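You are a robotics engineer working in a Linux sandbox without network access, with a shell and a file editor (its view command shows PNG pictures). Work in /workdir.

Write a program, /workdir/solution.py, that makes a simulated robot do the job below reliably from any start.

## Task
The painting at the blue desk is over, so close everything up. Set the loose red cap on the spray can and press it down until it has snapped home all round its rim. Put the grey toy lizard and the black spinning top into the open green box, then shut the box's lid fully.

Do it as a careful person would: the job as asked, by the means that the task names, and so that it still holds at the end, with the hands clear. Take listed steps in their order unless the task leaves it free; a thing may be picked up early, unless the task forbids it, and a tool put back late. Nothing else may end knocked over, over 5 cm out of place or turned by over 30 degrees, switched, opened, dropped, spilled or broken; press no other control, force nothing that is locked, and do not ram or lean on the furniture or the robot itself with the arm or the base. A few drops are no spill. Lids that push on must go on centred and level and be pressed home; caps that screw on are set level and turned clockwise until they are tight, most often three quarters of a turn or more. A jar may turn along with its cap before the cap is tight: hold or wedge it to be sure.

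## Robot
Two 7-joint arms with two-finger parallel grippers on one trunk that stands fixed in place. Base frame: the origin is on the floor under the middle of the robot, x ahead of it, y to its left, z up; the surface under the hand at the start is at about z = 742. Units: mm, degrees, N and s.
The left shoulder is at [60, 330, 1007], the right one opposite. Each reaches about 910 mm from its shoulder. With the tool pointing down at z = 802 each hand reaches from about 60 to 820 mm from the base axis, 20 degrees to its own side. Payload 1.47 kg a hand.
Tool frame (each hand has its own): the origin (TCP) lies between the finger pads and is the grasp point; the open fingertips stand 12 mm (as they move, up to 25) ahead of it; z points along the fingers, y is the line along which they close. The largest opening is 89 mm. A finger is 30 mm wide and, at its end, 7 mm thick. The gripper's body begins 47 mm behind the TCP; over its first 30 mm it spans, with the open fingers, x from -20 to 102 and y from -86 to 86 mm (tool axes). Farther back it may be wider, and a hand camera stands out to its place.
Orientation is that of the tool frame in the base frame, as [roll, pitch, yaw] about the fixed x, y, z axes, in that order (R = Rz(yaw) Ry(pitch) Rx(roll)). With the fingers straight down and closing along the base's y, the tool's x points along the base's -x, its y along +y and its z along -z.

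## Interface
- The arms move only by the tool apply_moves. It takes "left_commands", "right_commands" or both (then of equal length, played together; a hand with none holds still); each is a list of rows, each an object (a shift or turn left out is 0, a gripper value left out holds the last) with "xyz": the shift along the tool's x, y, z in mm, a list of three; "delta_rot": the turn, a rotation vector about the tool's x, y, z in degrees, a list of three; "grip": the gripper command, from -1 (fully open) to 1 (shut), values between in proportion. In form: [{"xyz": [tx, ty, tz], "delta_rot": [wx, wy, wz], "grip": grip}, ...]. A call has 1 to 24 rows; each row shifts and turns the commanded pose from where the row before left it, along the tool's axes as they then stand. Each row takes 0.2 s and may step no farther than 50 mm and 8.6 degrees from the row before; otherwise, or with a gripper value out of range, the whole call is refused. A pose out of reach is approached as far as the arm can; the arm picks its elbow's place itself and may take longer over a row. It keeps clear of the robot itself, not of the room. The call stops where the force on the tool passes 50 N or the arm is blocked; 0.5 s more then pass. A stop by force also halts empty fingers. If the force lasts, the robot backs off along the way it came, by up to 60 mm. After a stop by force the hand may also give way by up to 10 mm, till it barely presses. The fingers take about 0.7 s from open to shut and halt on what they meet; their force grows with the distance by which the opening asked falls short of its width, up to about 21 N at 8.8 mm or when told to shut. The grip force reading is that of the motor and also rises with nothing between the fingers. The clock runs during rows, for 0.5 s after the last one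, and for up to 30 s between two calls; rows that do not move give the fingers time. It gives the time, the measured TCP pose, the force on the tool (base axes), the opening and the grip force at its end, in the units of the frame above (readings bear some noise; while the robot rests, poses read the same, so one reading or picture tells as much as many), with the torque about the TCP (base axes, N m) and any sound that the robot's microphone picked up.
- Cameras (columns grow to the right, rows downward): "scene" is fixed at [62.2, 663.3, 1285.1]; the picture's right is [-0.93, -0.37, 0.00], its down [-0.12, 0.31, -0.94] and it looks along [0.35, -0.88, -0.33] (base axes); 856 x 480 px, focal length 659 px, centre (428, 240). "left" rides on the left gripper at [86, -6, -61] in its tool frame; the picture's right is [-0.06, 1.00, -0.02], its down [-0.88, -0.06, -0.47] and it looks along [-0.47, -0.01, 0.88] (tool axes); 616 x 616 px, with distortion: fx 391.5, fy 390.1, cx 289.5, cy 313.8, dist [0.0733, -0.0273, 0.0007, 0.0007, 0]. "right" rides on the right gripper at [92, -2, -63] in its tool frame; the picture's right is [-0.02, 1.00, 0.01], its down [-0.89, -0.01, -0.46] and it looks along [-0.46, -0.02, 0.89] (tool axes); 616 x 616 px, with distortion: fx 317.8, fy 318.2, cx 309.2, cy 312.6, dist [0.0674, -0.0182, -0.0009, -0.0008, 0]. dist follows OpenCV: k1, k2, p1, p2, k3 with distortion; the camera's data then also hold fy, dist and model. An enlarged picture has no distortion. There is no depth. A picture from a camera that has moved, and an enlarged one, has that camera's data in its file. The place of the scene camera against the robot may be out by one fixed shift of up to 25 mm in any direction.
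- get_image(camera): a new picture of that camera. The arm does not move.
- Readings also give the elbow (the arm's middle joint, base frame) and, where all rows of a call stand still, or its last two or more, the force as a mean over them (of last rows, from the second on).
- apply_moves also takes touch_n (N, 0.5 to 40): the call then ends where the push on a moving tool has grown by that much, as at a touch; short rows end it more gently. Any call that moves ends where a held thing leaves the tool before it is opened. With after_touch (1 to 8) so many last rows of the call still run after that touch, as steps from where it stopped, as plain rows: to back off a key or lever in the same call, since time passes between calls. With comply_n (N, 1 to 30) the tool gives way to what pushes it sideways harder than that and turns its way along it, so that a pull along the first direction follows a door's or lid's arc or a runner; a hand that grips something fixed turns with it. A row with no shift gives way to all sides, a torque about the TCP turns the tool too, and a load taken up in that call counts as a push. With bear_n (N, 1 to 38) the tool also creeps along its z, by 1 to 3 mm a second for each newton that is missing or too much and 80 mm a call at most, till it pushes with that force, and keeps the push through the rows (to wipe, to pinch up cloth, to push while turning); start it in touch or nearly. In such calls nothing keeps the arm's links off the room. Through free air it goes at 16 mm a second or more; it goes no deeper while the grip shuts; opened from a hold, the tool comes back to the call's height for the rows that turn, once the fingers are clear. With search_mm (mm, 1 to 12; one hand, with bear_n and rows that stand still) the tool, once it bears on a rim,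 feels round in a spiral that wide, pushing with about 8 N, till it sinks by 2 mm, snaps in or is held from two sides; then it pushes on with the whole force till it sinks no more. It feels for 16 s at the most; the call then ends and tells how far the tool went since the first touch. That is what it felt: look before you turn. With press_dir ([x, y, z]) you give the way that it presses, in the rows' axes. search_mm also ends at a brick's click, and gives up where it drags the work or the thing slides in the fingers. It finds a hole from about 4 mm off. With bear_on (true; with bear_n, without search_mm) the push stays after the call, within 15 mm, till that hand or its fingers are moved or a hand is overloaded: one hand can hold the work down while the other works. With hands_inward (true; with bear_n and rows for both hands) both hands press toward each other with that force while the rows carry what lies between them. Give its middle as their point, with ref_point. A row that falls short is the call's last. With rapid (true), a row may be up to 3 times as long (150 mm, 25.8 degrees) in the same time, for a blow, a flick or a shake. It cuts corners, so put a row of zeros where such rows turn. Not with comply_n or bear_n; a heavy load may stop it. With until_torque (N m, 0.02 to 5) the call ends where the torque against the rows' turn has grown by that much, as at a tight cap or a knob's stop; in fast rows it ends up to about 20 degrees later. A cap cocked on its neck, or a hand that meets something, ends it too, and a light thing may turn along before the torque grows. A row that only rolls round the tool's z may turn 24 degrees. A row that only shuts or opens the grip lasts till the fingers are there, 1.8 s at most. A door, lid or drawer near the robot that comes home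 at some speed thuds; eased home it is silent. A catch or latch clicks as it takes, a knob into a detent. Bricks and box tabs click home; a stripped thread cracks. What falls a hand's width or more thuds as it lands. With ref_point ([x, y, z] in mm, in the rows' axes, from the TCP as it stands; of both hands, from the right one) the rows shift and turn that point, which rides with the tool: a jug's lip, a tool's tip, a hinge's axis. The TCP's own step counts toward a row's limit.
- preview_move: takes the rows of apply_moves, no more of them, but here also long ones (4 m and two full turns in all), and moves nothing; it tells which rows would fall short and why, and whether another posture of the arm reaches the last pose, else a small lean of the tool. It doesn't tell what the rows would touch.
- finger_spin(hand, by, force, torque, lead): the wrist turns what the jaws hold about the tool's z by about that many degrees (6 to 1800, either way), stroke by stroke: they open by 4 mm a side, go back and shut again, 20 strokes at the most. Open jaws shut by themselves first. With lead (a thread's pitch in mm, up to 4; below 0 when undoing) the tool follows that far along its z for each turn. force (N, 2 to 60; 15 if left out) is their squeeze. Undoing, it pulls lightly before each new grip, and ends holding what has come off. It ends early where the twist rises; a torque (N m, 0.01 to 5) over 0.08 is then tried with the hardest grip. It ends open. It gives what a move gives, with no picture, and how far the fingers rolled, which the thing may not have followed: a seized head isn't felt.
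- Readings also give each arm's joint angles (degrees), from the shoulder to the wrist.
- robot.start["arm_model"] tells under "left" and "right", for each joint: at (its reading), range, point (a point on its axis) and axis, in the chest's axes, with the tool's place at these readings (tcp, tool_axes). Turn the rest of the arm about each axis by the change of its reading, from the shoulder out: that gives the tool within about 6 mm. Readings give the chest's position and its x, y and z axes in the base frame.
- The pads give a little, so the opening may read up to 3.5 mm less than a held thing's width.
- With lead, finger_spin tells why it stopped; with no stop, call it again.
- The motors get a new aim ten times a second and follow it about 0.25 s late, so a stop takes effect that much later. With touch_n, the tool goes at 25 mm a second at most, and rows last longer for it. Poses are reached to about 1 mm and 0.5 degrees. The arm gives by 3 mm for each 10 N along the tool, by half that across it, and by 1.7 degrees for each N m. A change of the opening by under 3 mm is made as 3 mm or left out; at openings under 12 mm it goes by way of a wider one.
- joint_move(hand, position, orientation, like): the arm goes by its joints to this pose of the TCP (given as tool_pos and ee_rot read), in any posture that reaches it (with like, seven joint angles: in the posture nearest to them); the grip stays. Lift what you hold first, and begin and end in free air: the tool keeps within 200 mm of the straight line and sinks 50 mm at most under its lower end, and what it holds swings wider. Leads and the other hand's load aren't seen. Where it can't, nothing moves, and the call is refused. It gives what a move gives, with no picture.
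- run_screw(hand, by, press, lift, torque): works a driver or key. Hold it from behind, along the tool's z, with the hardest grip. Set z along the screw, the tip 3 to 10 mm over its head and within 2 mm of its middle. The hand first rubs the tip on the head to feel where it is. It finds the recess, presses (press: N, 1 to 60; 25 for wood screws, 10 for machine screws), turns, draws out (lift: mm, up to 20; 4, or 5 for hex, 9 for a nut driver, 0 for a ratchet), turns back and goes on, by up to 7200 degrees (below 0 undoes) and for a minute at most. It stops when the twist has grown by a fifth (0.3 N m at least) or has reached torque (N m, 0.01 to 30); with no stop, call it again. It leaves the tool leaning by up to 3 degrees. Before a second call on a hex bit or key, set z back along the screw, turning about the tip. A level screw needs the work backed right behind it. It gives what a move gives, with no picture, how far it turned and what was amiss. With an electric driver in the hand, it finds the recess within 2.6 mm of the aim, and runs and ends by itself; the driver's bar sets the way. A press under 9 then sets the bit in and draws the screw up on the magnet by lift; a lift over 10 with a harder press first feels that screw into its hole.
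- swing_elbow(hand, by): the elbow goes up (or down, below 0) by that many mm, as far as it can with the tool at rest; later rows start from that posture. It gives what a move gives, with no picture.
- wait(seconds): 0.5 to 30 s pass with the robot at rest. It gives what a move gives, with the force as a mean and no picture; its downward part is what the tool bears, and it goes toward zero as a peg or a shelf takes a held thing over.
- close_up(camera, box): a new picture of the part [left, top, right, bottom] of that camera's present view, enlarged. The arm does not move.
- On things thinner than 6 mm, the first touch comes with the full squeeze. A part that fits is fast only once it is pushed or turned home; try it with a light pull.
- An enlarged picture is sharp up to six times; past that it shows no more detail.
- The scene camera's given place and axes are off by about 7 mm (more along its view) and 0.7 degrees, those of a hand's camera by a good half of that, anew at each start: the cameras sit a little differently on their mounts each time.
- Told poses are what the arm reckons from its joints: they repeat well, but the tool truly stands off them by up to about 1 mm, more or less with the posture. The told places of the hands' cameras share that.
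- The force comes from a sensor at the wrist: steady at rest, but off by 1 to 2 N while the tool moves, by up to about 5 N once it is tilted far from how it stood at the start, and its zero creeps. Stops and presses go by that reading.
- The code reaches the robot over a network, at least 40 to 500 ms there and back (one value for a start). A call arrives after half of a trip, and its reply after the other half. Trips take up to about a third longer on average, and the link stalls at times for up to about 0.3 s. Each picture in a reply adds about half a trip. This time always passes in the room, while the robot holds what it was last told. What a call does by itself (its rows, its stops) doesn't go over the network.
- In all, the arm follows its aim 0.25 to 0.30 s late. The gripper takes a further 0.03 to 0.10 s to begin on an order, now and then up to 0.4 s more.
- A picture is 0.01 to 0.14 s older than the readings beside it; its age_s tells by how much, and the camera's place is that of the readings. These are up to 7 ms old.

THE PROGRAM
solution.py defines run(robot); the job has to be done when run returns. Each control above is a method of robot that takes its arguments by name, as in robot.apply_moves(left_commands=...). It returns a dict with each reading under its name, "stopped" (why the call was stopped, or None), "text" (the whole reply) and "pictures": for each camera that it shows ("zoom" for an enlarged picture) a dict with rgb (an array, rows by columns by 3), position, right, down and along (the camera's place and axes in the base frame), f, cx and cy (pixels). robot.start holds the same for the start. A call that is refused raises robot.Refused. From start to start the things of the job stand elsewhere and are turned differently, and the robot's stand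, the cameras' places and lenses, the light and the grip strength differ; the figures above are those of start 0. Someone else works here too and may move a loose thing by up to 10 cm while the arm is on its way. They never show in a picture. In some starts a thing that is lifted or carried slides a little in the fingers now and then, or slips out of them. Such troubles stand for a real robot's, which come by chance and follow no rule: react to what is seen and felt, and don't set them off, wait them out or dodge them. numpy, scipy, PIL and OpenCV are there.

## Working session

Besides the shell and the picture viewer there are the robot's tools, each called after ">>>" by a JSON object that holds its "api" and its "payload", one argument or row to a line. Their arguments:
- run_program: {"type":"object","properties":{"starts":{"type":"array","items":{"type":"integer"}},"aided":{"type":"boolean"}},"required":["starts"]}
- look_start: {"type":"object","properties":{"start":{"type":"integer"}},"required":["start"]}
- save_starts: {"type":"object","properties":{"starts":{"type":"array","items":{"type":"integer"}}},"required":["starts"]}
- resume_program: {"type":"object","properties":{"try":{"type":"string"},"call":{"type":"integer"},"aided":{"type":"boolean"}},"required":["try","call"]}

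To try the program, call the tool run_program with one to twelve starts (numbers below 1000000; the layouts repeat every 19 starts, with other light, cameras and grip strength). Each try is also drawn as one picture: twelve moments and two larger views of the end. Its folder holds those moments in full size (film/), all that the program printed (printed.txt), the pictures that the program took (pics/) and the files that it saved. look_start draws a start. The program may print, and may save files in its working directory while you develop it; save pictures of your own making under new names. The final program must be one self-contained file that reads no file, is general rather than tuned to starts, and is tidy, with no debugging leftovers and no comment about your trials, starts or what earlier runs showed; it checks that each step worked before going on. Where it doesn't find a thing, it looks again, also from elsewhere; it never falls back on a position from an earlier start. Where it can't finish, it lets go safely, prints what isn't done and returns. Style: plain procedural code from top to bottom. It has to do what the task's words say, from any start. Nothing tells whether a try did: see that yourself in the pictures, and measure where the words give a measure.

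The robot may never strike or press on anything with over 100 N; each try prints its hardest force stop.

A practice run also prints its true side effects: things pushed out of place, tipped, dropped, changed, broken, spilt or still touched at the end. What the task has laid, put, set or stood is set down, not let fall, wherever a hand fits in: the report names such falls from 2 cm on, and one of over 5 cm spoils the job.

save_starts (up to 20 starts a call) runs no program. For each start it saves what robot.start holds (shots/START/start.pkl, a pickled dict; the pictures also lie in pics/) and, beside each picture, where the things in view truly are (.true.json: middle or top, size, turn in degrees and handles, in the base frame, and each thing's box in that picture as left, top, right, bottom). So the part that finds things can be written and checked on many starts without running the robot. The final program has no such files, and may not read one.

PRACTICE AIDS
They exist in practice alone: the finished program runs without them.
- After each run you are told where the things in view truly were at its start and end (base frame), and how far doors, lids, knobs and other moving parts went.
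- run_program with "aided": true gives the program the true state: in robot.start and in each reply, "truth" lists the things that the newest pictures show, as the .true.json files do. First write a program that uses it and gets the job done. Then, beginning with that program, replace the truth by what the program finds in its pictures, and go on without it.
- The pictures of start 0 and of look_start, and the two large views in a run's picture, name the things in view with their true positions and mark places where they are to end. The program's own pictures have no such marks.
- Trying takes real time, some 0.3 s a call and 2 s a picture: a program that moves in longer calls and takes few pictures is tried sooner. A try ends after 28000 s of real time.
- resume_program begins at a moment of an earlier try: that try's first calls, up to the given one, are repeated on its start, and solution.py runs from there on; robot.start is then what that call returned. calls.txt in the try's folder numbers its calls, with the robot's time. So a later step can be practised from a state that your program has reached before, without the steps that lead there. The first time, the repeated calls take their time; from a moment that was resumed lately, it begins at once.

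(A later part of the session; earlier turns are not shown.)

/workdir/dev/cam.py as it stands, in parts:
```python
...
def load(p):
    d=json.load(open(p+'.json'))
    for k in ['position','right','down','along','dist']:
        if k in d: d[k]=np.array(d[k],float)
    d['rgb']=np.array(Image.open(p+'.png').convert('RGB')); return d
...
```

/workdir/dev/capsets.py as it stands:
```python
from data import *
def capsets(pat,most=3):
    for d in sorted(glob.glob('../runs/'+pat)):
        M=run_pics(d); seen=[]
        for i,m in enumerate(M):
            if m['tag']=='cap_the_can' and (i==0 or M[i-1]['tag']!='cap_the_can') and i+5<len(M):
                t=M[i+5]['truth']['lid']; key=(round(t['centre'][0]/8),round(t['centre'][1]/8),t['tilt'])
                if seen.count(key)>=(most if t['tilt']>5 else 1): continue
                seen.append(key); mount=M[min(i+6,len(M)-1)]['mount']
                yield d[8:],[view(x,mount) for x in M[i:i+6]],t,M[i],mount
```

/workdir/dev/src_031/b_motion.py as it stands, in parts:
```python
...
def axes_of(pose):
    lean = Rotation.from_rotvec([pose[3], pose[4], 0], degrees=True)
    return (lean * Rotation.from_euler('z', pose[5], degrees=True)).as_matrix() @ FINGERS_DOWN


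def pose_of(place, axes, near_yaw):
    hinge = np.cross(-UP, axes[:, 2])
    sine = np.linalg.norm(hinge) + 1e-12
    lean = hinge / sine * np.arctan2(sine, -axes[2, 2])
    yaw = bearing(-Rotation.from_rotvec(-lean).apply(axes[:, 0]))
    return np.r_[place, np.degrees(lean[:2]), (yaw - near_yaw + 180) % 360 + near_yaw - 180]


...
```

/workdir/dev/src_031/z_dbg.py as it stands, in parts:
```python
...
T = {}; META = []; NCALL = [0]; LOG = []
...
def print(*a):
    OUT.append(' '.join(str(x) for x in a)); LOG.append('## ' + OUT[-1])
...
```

```bash
cd /workdir/dev; cat > arm.py <<'E'
import numpy as np,pickle,glob,re,cv2
np.set_printoptions(precision=1,suppress=True,linewidth=200)
M0=pickle.load(open('/workdir/shots/0/start.pkl','rb'))['arm_model']
MOD={h:{k:np.array(v,float) for k,v in M0[h].items()} for h in M0}
for h in MOD: MOD[h]['axis']/=np.linalg.norm(MOD[h]['axis'],axis=1,keepdims=True)
O=np.array([0,0,1007.])
def rod(v): return cv2.Rodrigues(v)[0]
def fk(h,q):
    m=MOD[h]; R=np.eye(3); t=np.zeros(3); P=np.zeros((7,3)); A=np.zeros((7,3)); d=np.radians(q-m['at'])
    for i in range(7):
        p=m['point'][i]; P[i]=R@p+t; A[i]=R@m['axis'][i]; Ri=rod(m['axis'][i]*d[i]); t=t+R@(p-Ri@p); R=R@Ri
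    return P+O,A,R@m['tcp']+t+O,R@m['tool_axes'].T
def cross(a,b): return np.stack([a[...,1]*b[...,2]-a[...,2]*b[...,1],a[...,2]*b[...,0]-a[...,0]*b[...,2],a[...,0]*b[...,1]-a[...,1]*b[...,0]],-1)
def swivel(P):
    s,e,w=P[0],P[3],P[4]; a=(w-s)/np.linalg.norm(w-s); up=np.array([0,0,1.])-a*a[2]; up/=np.linalg.norm(up); l=cross(up,a)
    return np.degrees(np.arctan2((e-s)@l,(e-s)@up))
def step(h,q,p,R,w=np.ones(7),pull=None):
    P,A,tc,Q=fk(h,q); J=np.r_[cross(A,tc-P).T/300,A.T]; e=np.r_[(p-tc)/300,cv2.Rodrigues(R@Q.T)[0][:,0]]
    z=np.zeros(7) if pull is None else np.radians(pull)
    return q+np.degrees(z+w*(J.T@np.linalg.solve((J*w)@J.T+1e-5*np.eye(6),e-J@z)))
def read_log(d):
    out=[]
    for l in open(d+'/log.txt'):
        m=re.match(r'(\d+) (apply_moves|swing_elbow) (\w+) t(\S+) (\[.*?\]) (\[.*?\]) w(\S+) F\[.*?\] q(\[.*?\]) e(\[.*?\]) ?(.*)',l)
        if m:
            q=np.array(eval(m[8]),float); out.append(dict(n=int(m[1]),name=m[2],h=m[3],t=float(m[4]),p=np.array(eval(m[5])),rot=eval(m[6]),q=q+.5*np.sign(q),e=np.array(eval(m[9])),rest=m[10]))
    return out
E
cat > t_arm.py <<'E'
from arm import *
exec(open('/workdir/src/a_head.py').read()+open('/workdir/src/b_motion.py').read())
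def pose(r): return pose_of(r['p'],Rotation.from_euler('xyz',r['rot'],degrees=True).as_matrix(),145+r['q'][6]*(1 if r['h']=='left' else -1))
if __name__=='__main__':
  L=[r for r in read_log('/workdir/runs/033_start62') if r['h']=='right']
  for a,b in list(zip(L,L[1:]))[:75]:
    if b['name']!='apply_moves': continue
    pa,pb=pose(a),pose(b); q=a['q'].copy()
    if np.linalg.norm(pa-pb)<15: continue
    for p in np.linspace(pa,pb,40): q=step('right',q,p[:3],axes_of(p))
    print(b['n'],np.int32(pb),np.int32(b['q']),np.int32(q-b['q']),'sw %.0f -> %.0f sim %.0f'%tuple(swivel(fk('right',x)[0]) for x in (a['q'],b['q'],q)),round(b['t']-a['t'],1))
E
export OMP_NUM_THREADS=1; python t_arm.py
```

```text
2 [ 329 -399  954    0    0   40] [-55 -47  34 151  25  72 101] [1 0 0 0 0 0 0] sw 61 -> 34 sim 33 2.6
142 [ 329 -280 1044    0    0   79] [-53 -59  38 136  32  95  72] [0 0 0 0 0 0 0] sw 53 -> 60 sim 61 203.1
144 [ 379 -170 1054    0    0  149] [-52 -51  52 122  37  94  20] [0 0 0 0 0 0 0] sw 77 -> 59 sim 59 2.4
148 [ 380 -169 1055    0    0  106] [-61 -59  52 120  44 101  56] [0 0 0 0 0 0 0] sw 59 -> 71 sim 71 3.3
151 [ 379 -170 1054    0    0   62] [-68 -68  51 120  49 108  94] [0 0 0 0 0 0 0] sw 71 -> 84 sim 85 3.2
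154 [ 380 -170 1055    0    0   19] [-75 -76  49 119  54 116 131] [0 0 0 0 0 0 0] sw 84 -> 95 sim 95 3.3
157 [ 379 -240 1055    0    0   14] [-80 -73  47 123  50 113 126] [0 0 0 0 0 0 0] sw 95 -> 90 sim 91 2.5
160 [ 450 -219 1045   -7   20   20] [-100  -62   70   92   43  121  130] [ 0  0 -1  0  0  0  0] sw 90 -> 80 sim 82 2.7
164 [ 379 -170 1054    0    0   50] [-58 -57  52 121  42  98 114] [0 0 0 0 0 1 0] sw 65 -> 68 sim 69 8.3
168 [ 379 -239 1054    0    0   14] [-67 -62  48 125  42 101 136] [0 0 0 0 0 0 0] sw 68 -> 73 sim 73 3.2
171 [ 450 -220 1044   -7   20   20] [-95 -48  78  94  33 112 140] [0 0 0 0 0 0 0] sw 73 -> 61 sim 61 2.8
174 [ 368 -120 1022    3   14   12] [-68 -54  63 113  47 110 154] [ 0 -2  0  0  1  1 -1] sw 61 -> 66 sim 69 5.2
178 [ 325 -213 1026    0    0   13] [-55 -69  45 135  42 102 141] [0 0 0 0 0 0 0] sw 66 -> 77 sim 77 2.8
179 [ 340 -334 1000  -13   14   44] [-63 -51  53 133  20  91 108] [0 0 0 0 0 0 0] sw 77 -> 54 sim 54 1.6
183 [ 400 -344  995   -4   14   15] [-82 -44  63 123  28  92 131] [0 0 0 0 0 0 0] sw 54 -> 50 sim 50 3.0
186 [ 483 -340  994    0   -7    5] [-82 -46  62 127  46  75 137] [0 0 0 0 0 0 0] sw 50 -> 51 sim 51 3.0
189 [ 613 -349  994   -5   14   20] [-140  -48  108   68   35  102  136] [0 0 0 0 0 0 0] sw 51 -> 51 sim 52 2.9
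192 [ 643 -334 1010  -21    1   85] [-127  -42  111   78   17   81   83] [0 0 0 0 0 0 0] sw 51 -> 43 sim 44 3.9
195 [ 642 -359  980  -14   -9  124] [-123  -27  115  100   12   56   45] [0 0 0 0 0 0 0] sw 43 -> 27 sim 27 3.4
200 [ 597 -428  936    0    0  104] [-129  -49   96   98   50   79   33] [0 0 0 0 0 0 0] sw 60 -> 53 sim 53 1.4
201 [ 631 -429  936    0    0  103] [-137  -52  100   88   51   82   36] [0 0 0 0 0 0 0] sw 53 -> 55 sim 55 2.0
202 [ 632 -427  877    0    0  104] [-136  -55  104   93   55   76   34] [0 0 0 0 0 0 0] sw 55 -> 55 sim 55 2.9
205 [ 631 -429  814    0    0  104] [-138  -59  109   96   60   70   31] [0 0 0 0 0 0 0] sw 55 -> 55 sim 55 6.4
210 [ 633 -429  771    0    0  104] [-139  -63  112   96   63   66   31] [0 0 0 0 0 0 0] sw 55 -> 56 sim 55 4.0
214 [ 398 -312  807    6   -7   39] [-76 -55  80 154  77  63  86] [ 0  0  0  0  0 -1  0] sw 56 -> 56 sim 55 4.8
215 [ 339 -291  865    3  -23   19] [ -2 -51  22 181  32  27 148] [-35 -28  39  -5  45  38 -27] sw 56 -> 19 sim 72 3.2
216 [ 362 -111  884    1  -27   12] [-16 -46  69 160  52  28 175] [  8   9  -9   1 -18  -7  13] sw 19 -> 44 sim 33 2.6
219 [ 387 -111  802    3  -21   13] [-46 -31  98 153  70  15 156] [ -1   9   0   2 -15  -7  10] sw 44 -> 31 sim 22 6.9
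222 [ 362 -112  885    1  -27   13] [-18 -52  71 159  58  32 171] [0 0 0 0 0 0 0] sw 30 -> 51 sim 51 2.0
223 [ 368 -120 1021    3   14   13] [-55 -37  64 116  36  98 166] [15 13 -6  1 -9 -8  9] sw 51 -> 44 sim 26 2.3
227 [ 379 -169 1054    0    0   49] [-40 -41  47 123  29  87 128] [0 0 0 0 0 0 0] sw 44 -> 44 sim 45 3.2
231 [ 379 -240 1055    0    0   15] [-50 -47  44 127  31  90 148] [0 0 0 0 0 0 0] sw 44 -> 50 sim 49 3.1
234 [ 450 -220 1045   -7   20   19] [-92 -24  93  96  16 103 158] [0 0 0 0 0 0 0] sw 50 -> 30 sim 30 2.8
238 [ 373  -98 1023    3   14   11] [-72 -59  64 110  52 115 155] [0 0 0 0 0 0 0] sw 66 -> 73 sim 74 3.8
242 [ 328 -190 1028    0    0   11] [-58 -73  46 132  46 106 143] [0 0 0 0 0 0 0] sw 73 -> 85 sim 84 3.6
244 [ 341 -335 1001  -14   13   45] [-54 -43  49 134  14  87 115] [0 0 0 0 0 0 0] sw 69 -> 43 sim 44 1.8
248 [ 398 -345  994   -4   14   14] [-73 -34  60 124  20  87 141] [0 0 0 0 0 0 0] sw 43 -> 37 sim 36 3.9
251 [ 488 -340  995    0   -8    5] [-72 -33  59 127  35  66 145] [-1 -1  0  0  0  0  0] sw 37 -> 35 sim 36 3.1
254 [ 618 -350  995   -4   14   19] [-144  -44  119   67   28   99  141] [0 0 0 0 0 0 0] sw 35 -> 42 sim 42 3.6
257 [ 648 -335 1009  -21    1   85] [-133  -36  123   77    8   80   89] [0 0 0 0 0 0 0] sw 42 -> 33 sim 33 4.7
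260 [ 648 -359  979  -14   -9  125] [-133  -22  127   99    4   55   51] [0 0 1 0 0 0 0] sw 33 -> 19 sim 19 3.3
265 [ 594 -317 1016    9   -2   75] [-118  -45   86   94   54   92   71] [0 0 0 0 0 0 0] sw 60 -> 55 sim 56 2.2
266 [ 629 -317 1015    9   -2   75] [-127  -47   93   85   56   94   73] [0 0 0 0 0 0 0] sw 55 -> 56 sim 56 2.0
267 [ 630 -317  901    9   -3   75] [-125  -53   99   97   64   81   67] [0 0 0 0 0 0 0] sw 56 -> 55 sim 56 5.1
270 [ 629 -318  842    9   -2   74] [-126  -58  103   99   69   78   65] [ 0  1  0  0 -1 -1  0] sw 55 -> 57 sim 56 5.8
276 [ 630 -318  797    9   -2   75] [-127  -61  107  101   73   73   62] [0 0 0 0 0 0 0] sw 58 -> 57 sim 58 3.8
280 [ 403 -291  833    6   -7   40] [-72 -61  76 153  75  70  91] [ 0  1  0  0  0 -1  0] sw 57 -> 62 sim 61 3.6
281 [ 351 -115  911  -13  -18   11] [-31 -67  72 145  47  63 175] [ -7 -22  -1  -2  14  18 -11] sw 62 -> 70 sim 94 4.0
```

```bash
cd /workdir/dev; cat room.py | head -40; grep -l "forearm\|blocked (" ../runs/*/log.txt ../runs/*/printed.txt ../runs/*/out.txt 2>/dev/null | tr '\n' ' '; cat t_block.py | head -20; python - <<'E'
import json,glob
for f in sorted(glob.glob('/workdir/shots/5/pics/*true.json')):
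    T=json.load(open(f)); print(f,type(T), [ (t['name']) for t in (T if isinstance(T,list) else T.get('things'))])
print(T if isinstance(T,dict) else T[:2])
E
```

```text
from capsets import *
def true_room(T,desk,P):
    D=T['spray can']['size'][2]/2.7
    q=P-np.r_[T['spray can']['centre'][:2],desk]; rad=np.interp(q[:,2]/D,[0,2.22,2.36,2.5,2.52,2.7],[.5,.5,.38,.24,.125,.125])*D
    dc=np.maximum(np.hypot(q[:,0],q[:,1])-rad,q[:,2]-2.7*D)
    b=T['green parts box']; x,y,z=relative(upright(np.r_[b['centre'][:2],desk],b['yaw']+90),P).T; x=x-2.5
    db=np.maximum.reduce([x-52,-57-x,abs(y)-79,z-np.clip(65+(x+56)*.63,65,118)]); dl=np.maximum.reduce([abs(x-50-np.maximum(z-120,0)*.2)-6-np.maximum(z-120,0)*.2,abs(y)-79,z-235])
    f=T['spool feeder']; x,y,z=relative(upright(np.r_[f['centre'][:2],desk],f['yaw']+90),P).T; a=f['size'][1]/2
    df=np.maximum.reduce([-x-a-np.where(abs(y-8)<42,16,3),abs(y)-f['size'][0]/2,z-140]); dd=np.maximum(abs(y)-f['size'][0]/2,np.hypot(x,np.maximum(z-128,0)*a/125)-a)
    c=T['open printer preheat button']['centre']; x,y,z=relative(upright(np.r_[c[:2],desk],f['yaw']+90),P).T
    dp=np.maximum.reduce([-x-8,x-30,-y-25,z-45])
    C=np.array(T['gantry lead']['corners']); top=C[C[:,2].argmax()]; far=C[C[:,1].argmax()]; mid=[p for p in C[np.argsort(-C[:,2])] if (p!=top).any() and (p!=far).any()]
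    L=np.array([top,*mid,far]); L=np.linspace(L[:-1],L[1:],40).reshape(-1,3); e=P[:,None]-L; e[...,2]=np.maximum(e[...,2],0)
    return np.array([dc,db,dl,df,dd,dp,np.linalg.norm(e,axis=2).min(1)-3]).min(1)
def scenes(pats=('01[6-9]*','02[0-9]*')):
    done=set()
    for p in pats:
        for d,V,t,m,mount in capsets(p,1):
            key=int(d.split('start')[1])
            if key in done: continue
            T={**run_pics('../runs/'+d)[-1]['truth'],**V[-1].truth}
            if any(k not in T for k in ('spool feeder','open printer preheat button','gantry lead')): continue
            done.add(key); D=t['size'][0]; desk=T['spray can']['foot_top_z'][0]; b=T['green parts box']
            job=SimpleNamespace(can=upright(np.r_[T['spray can']['centre'][:2],desk],0,D),box=upright(np.r_[b['centre'][:2],desk]+2.5*heading(b['yaw']+90),b['yaw']+90),desk=desk,failed=[])
            for v in V: v.bare=blue_desk(v)
            yield key,V,T,job,np.array(t['centre']),D
../runs/033_start62/log.txt ../runs/005_start0/printed.txt ../runs/032_start63/printed.txt ../runs/033_start62/out.txt from data import *
import re
def dense(opening):
    P=hand_points(opening); n=len(P)//2; Q=[]
    for S in (P[:n],P[n:]):
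        for i,j in [(0,1),(1,4),(4,2),(2,3),(2,5),(5,8),(8,9),(6,7),(3,6)]:
            for o in(0,10): Q+=list(np.linspace(S[i+o],S[j+o],8))
        Q+=list(np.linspace(S[20],S[21],6))+list(np.linspace(S[21],S[22],6))
    return np.array(Q)
for d in sorted(glob.glob('../runs/02[0-9]*')+glob.glob('../runs/017_start1[25]')):
    if 'start23' in d: continue
    L=open(d+'/log.txt').read().split('\n'); M=pickle.load(open(d+'/meta.pkl','rb'))
    for i,l in enumerate(L):
        if l.startswith('## cap_the_can') and ('blocked' in l or 'get round' in l):
            m=re.match(r'(\d+) apply_moves left t\S+ (\[.*?\]) (\[.*?\]) w(\S+) F(\[.*?\])',L[i-2]); n,p,r,w,F=map(eval,m.groups())
            mm=[x for x in M if x['call']<=n][-1]; T=mm['truth']; desk=T['spray can']['foot_top_z'][0]
            R=Rotation.from_euler('xyz',r,degrees=True).as_matrix(); H=dense(w); P=p+H@R.T; D=T['spray can']['size'][2]/2.7
            q=P-np.r_[T['spray can']['centre'][:2],desk]; rad=np.interp(q[:,2]/D,[0,2.22,2.36,2.5,2.52,2.7],[.5,.5,.38,.24,.125,.125])*D
            dc=np.maximum(np.hypot(q[:,0],q[:,1])-rad,q[:,2]-2.7*D)
            b=T['green parts box']; x,y,z=relative(upright(np.r_[b['centre'][:2],desk],b['yaw']+90),P).T; x=x-2.5
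/workdir/shots/5/pics/000_left.true.json <class 'dict'> ['spray can', 'toy lizard', 'green parts box inside', 'spinning top', 'green parts box lid', 'spool feeder lid', 'lid', 'spool feeder dry button', 'gantry lead', 'green parts box', 'filament spool', 'filament spool', 'filament spool', 'model tower', 'open printer preheat button', 'filament spool']
/workdir/shots/5/pics/000_right.true.json <class 'dict'> ['spray can', 'toy lizard', 'green parts box inside', 'spinning top', 'green parts box lid', 'spool feeder lid', 'lid', 'spool feeder dry button', 'gantry lead', 'green parts box', 'filament spool', 'filament spool', 'filament spool', 'model tower', 'open printer preheat button', 'filament spool']
/workdir/shots/5/pics/000_scene.true.json <class 'dict'> ['spray can', 'toy lizard', 'green parts box inside', 'spinning top', 'green parts box lid', 'spool feeder lid', 'lid', 'spool feeder dry button', 'gantry lead', 'green parts box', 'filament spool', 'filament spool', 'filament spool', 'model tower', 'open printer preheat button', 'filament spool']
{'time_s': 0.0, 'things': [{'name': 'spray can', 'centre': [315.0, 62.0, 834.0], 'size': [68.0, 68.0, 184.0], 'yaw': -139.0, 'tilt': 0, 'foot_top_z': [742.0, 926.0], 'box': [437, 303, 489, 418]}, {'name': 'toy lizard', 'centre': [640.0, -454.0, 748.0], 'size': [68.0, 40.0, 11.0], 'yaw': -77.0, 'tilt': 0, 'foot_top_z': [742.0, 753.0], 'box': [166, 246, 183, 254]}, {'name': 'green parts box inside', 'top': [379.0, -124.0, 746.0], 'size': [136.0, 94.0], 'yaw': -104.0}, {'name': 'spinning top', 'centre': [629.0, -319.0, 769.0], 'size': [50.0, 50.0, 45.0], 'yaw': -18.0, 'tilt': 0, 'foot_top_z': [746.0, 791.0]}, {'name': 'green parts box lid', 'centre': [425.0, -136.0, 922.0], 'handles': [[413.0, -133.0, 972.0]], 'moves': 'turns',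 'axis': [0.24, 0.97, 0.0], 'pivot': [428.0, -137.0, 868.0], 'now': 106.7, 'shut_open': [0.0, 112.0], 'box': [323, 186, 345, 309]}, {'name': 'spool feeder lid', 'centre': [675.0, -7.0, 935.0], 'handles': [[521.0, 12.0, 876.0]], 'moves': 'turns', 'axis': [0.12, 0.99, 0.0], 'pivot': [813.0, -23.0, 872.0], 'now': -0.0, 'shut_open': [0.0, 72.0], 'box': [29, 226, 320, 480]}, {'name': 'lid', 'centre': [481.0, 130.0, 769.0], 'size': [68.0, 68.0, 53.0], 'yaw': -55.0, 'tilt': 0, 'foot_top_z': [742.0, 795.0], 'box': [342, 436, 397, 480]}, {'name': 'spool feeder dry button', 'centre': [508.0, -184.0, 777.0], 'handles': [[505.0, -184.0, 777.0]], 'moves': 'slides', 'axis': [0.99, -0.12, 0.0], 'now': -0.0, 'shut_open': [0.0, 3.0]}, {'name': 'gantry lead', 'centre': [538.0, 255.0, 822.0], 'corners': [[637.0, 255.0, 967.0], [573.0, 392.0, 767.0], [465.0, 222.0, 773.0], [479.0, 212.0, 811.0]], 'top_z': 967.0}, {'name': 'green parts box', 'centre': [376.0, -124.0, 803.0], 'size': [162.0, 112.0, 122.0], 'yaw': -104.0, 'tilt': 0, 'foot_top_z': [742.0, 864.0], 'box': [334, 244, 416, 372]}, {'name': 'filament spool', 'centre': [670.0, -138.0, 865.0], 'size': [200.0, 200.0, 64.0], 'yaw': -7.0, 'tilt': 90, 'foot_top_z': [724.0, 1007.0], 'box': [82, 253, 243, 347]}, {'name': 'filament spool', 'centre': [691.0, 36.0, 865.0], 'size': [200.0, 200.0, 64.0], 'yaw': -7.0, 'tilt': 90, 'foot_top_z': [743.0, 988.0], 'box': [92, 345, 260, 446]}, {'name': 'filament spool', 'centre': [702.0, 124.0, 865.0], 'size': [200.0, 200.0, 64.0], 'yaw': 172.0, 'tilt': 90, 'foot_top_z': [765.0, 965.0], 'box': [135, 404, 266, 480]}, {'name': 'model tower', 'centre': [514.0, -503.0, 775.0], 'size': [38.0, 36.0, 58.0], 'yaw': -97.0, 'tilt': 0, 'foot_top_z': [746.0, 804.0], 'box': [221, 196, 241, 218]}, {'name': 'open printer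 preheat button', 'centre': [418.0, 290.0, 768.0], 'handles': [[414.0, 290.0, 768.0]], 'moves': 'slides', 'axis': [0.99, -0.12, 0.0], 'now': -0.0, 'shut_open': [0.0, 3.0]}, {'name': 'filament spool', 'centre': [681.0, -51.0, 865.0], 'size': [200.0, 200.0, 64.0], 'yaw': -7.0, 'tilt': 90, 'foot_top_z': [729.0, 1002.0], 'box': [80, 295, 251, 400]}]}
```

```bash
cd /workdir/dev; cat > world.py <<'E'
import json,glob,pickle,numpy as np
def world(s):
    T={}; liz={}
    for f in sorted(glob.glob(f'/workdir/shots/{s}/pics/*true.json')):
        for t in json.load(open(f))['things']:
            T[t['name']]=t
            if t['name']=='toy lizard': liz[t['centre'][0]]=t
    if liz: T['grey']=liz[max(liz)]
    for d in sorted(glob.glob(f'/workdir/runs/0[1-3]*_start{s}/meta.pkl'))[::-1]:
        for m in pickle.load(open(d,'rb')):
            for k,t in m['truth'].items(): T.setdefault(k,t)
    return T
if __name__=='__main__':
    W={}
    for s in range(60):
        T=world(s); S=pickle.load(open(f'/workdir/shots/{s}/start.pkl','rb')); S.pop('pictures')
        miss=[k for k in ('lid','spray can','green parts box','grey','spinning top','spool feeder lid') if k not in T]
        if miss: print(s,miss); continue
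        W[s]=T,S
    pickle.dump(W,open('worlds.pkl','wb'))
    for l in range(19):
        print(l,' | '.join(f"{W[s][0]['green parts box']['centre'][0]:.0f},{W[s][0]['green parts box']['centre'][1]:.0f},{W[s][0]['green parts box']['yaw']+90:.0f}" for s in W if s%19==l),' || ',[ (W[s][0]['spool feeder lid']['centre'][:2],W[s][0]['spool feeder lid']['axis'][0]) for s in W if s%19==l][:2])
E
python world.py; grep -B3 -A1 "blocked" ../runs/005_start0/printed.txt | cut -c1-250 | head -12
```

```text
34 ['lid', 'green parts box']
0 393,-129,-3 | 393,-129,-3 | 393,-129,-3 | 393,-129,-3  ||  [([674.0, 38.0], 0.03), ([674.0, 38.0], 0.03)]
1 430,-200,8 | 430,-200,8 | 430,-200,8 | 430,-200,8  ||  [([718.0, -64.0], 0.06), ([718.0, -64.0], 0.06)]
2 367,-122,-8 | 367,-122,-8 | 367,-122,-8 | 367,-122,-8  ||  [([642.0, 39.0], 0.03), ([642.0, 39.0], 0.03)]
3 380,-105,-4 | 380,-105,-4 | 380,-105,-4  ||  [([643.0, 87.0], -0.06), ([643.0, 87.0], -0.06)]
4 376,-168,-12 | 376,-168,-12 | 376,-168,-12  ||  [([667.0, -38.0], 0.11), ([667.0, -38.0], 0.11)]
5 376,-124,-14 | 376,-124,-14 | 376,-124,-14  ||  [([675.0, -7.0], 0.12), ([675.0, -7.0], 0.12)]
6 345,-101,-4 | 345,-101,-4 | 345,-101,-4  ||  [([627.0, 39.0], 0.07), ([627.0, 39.0], 0.07)]
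7 372,-120,4 | 372,-120,4 | 372,-120,4  ||  [([638.0, 55.0], -0.04), ([638.0, 55.0], -0.04)]
8 374,-120,-8 | 374,-120,-8 | 374,-120,-8  ||  [([637.0, 57.0], -0.04), ([637.0, 57.0], -0.04)]
9 362,-114,0 | 362,-114,0 | 362,-114,0  ||  [([632.0, 59.0], -0.07), ([632.0, 59.0], -0.07)]
10 362,-88,10 | 362,-88,10 | 362,-88,10  ||  [([621.0, 94.0], -0.07), ([621.0, 94.0], -0.07)]
11 365,-140,9 | 365,-140,9 | 365,-140,9  ||  [([662.0, -18.0], 0.11), ([662.0, -18.0], 0.11)]
12 435,-90,6 | 435,-90,6 | 434,-90,6  ||  [([707.0, 67.0], -0.01), ([707.0, 67.0], -0.01)]
13 373,-121,1 | 373,-121,1 | 373,-121,1  ||  [([649.0, 41.0], 0.02), ([649.0, 40.0], 0.02)]
14 467,-55,12 | 467,-55,12 | 467,-55,12  ||  [([725.0, 131.0], -0.1), ([725.0, 131.0], -0.1)]
15 353,-110,3 | 353,-110,3  ||  [([648.0, 12.0], 0.1), ([648.0, 12.0], 0.1)]
16 425,-107,3 | 425,-107,3 | 425,-107,3  ||  [([688.0, 74.0], -0.06), ([688.0, 74.0], -0.06)]
17 347,-100,-3 | 347,-100,-3 | 347,-100,-3  ||  [([615.0, 63.0], -0.02), ([615.0, 63.0], -0.02)]
18 376,-165,-6 | 376,-165,-6 | 376,-165,-6  ||  [([654.0, -12.0], 0.04), ([654.0, -12.0], 0.04)]
[-52.4, -58.4, 24.2, 107.9, 31.7, 121.3, 81.5] [-60.0, -139.1, 1201.0] ['the right forearm leant on something, up to 45 N', 'hardest press of base, trunk or arm so far: 44 N', 'stops so far: 1', 'stopped (right hand): the arm was blocked (forearm on 
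go right [ 674.9 -417.6  861. ] -> [ 599.9 -383.1  925.2] rot err 27.35  [0.1, -0.1, -0.8] [-128.9, -88.7, 67.3, 99.3, 85.3, 110.6, 175.4] 
```

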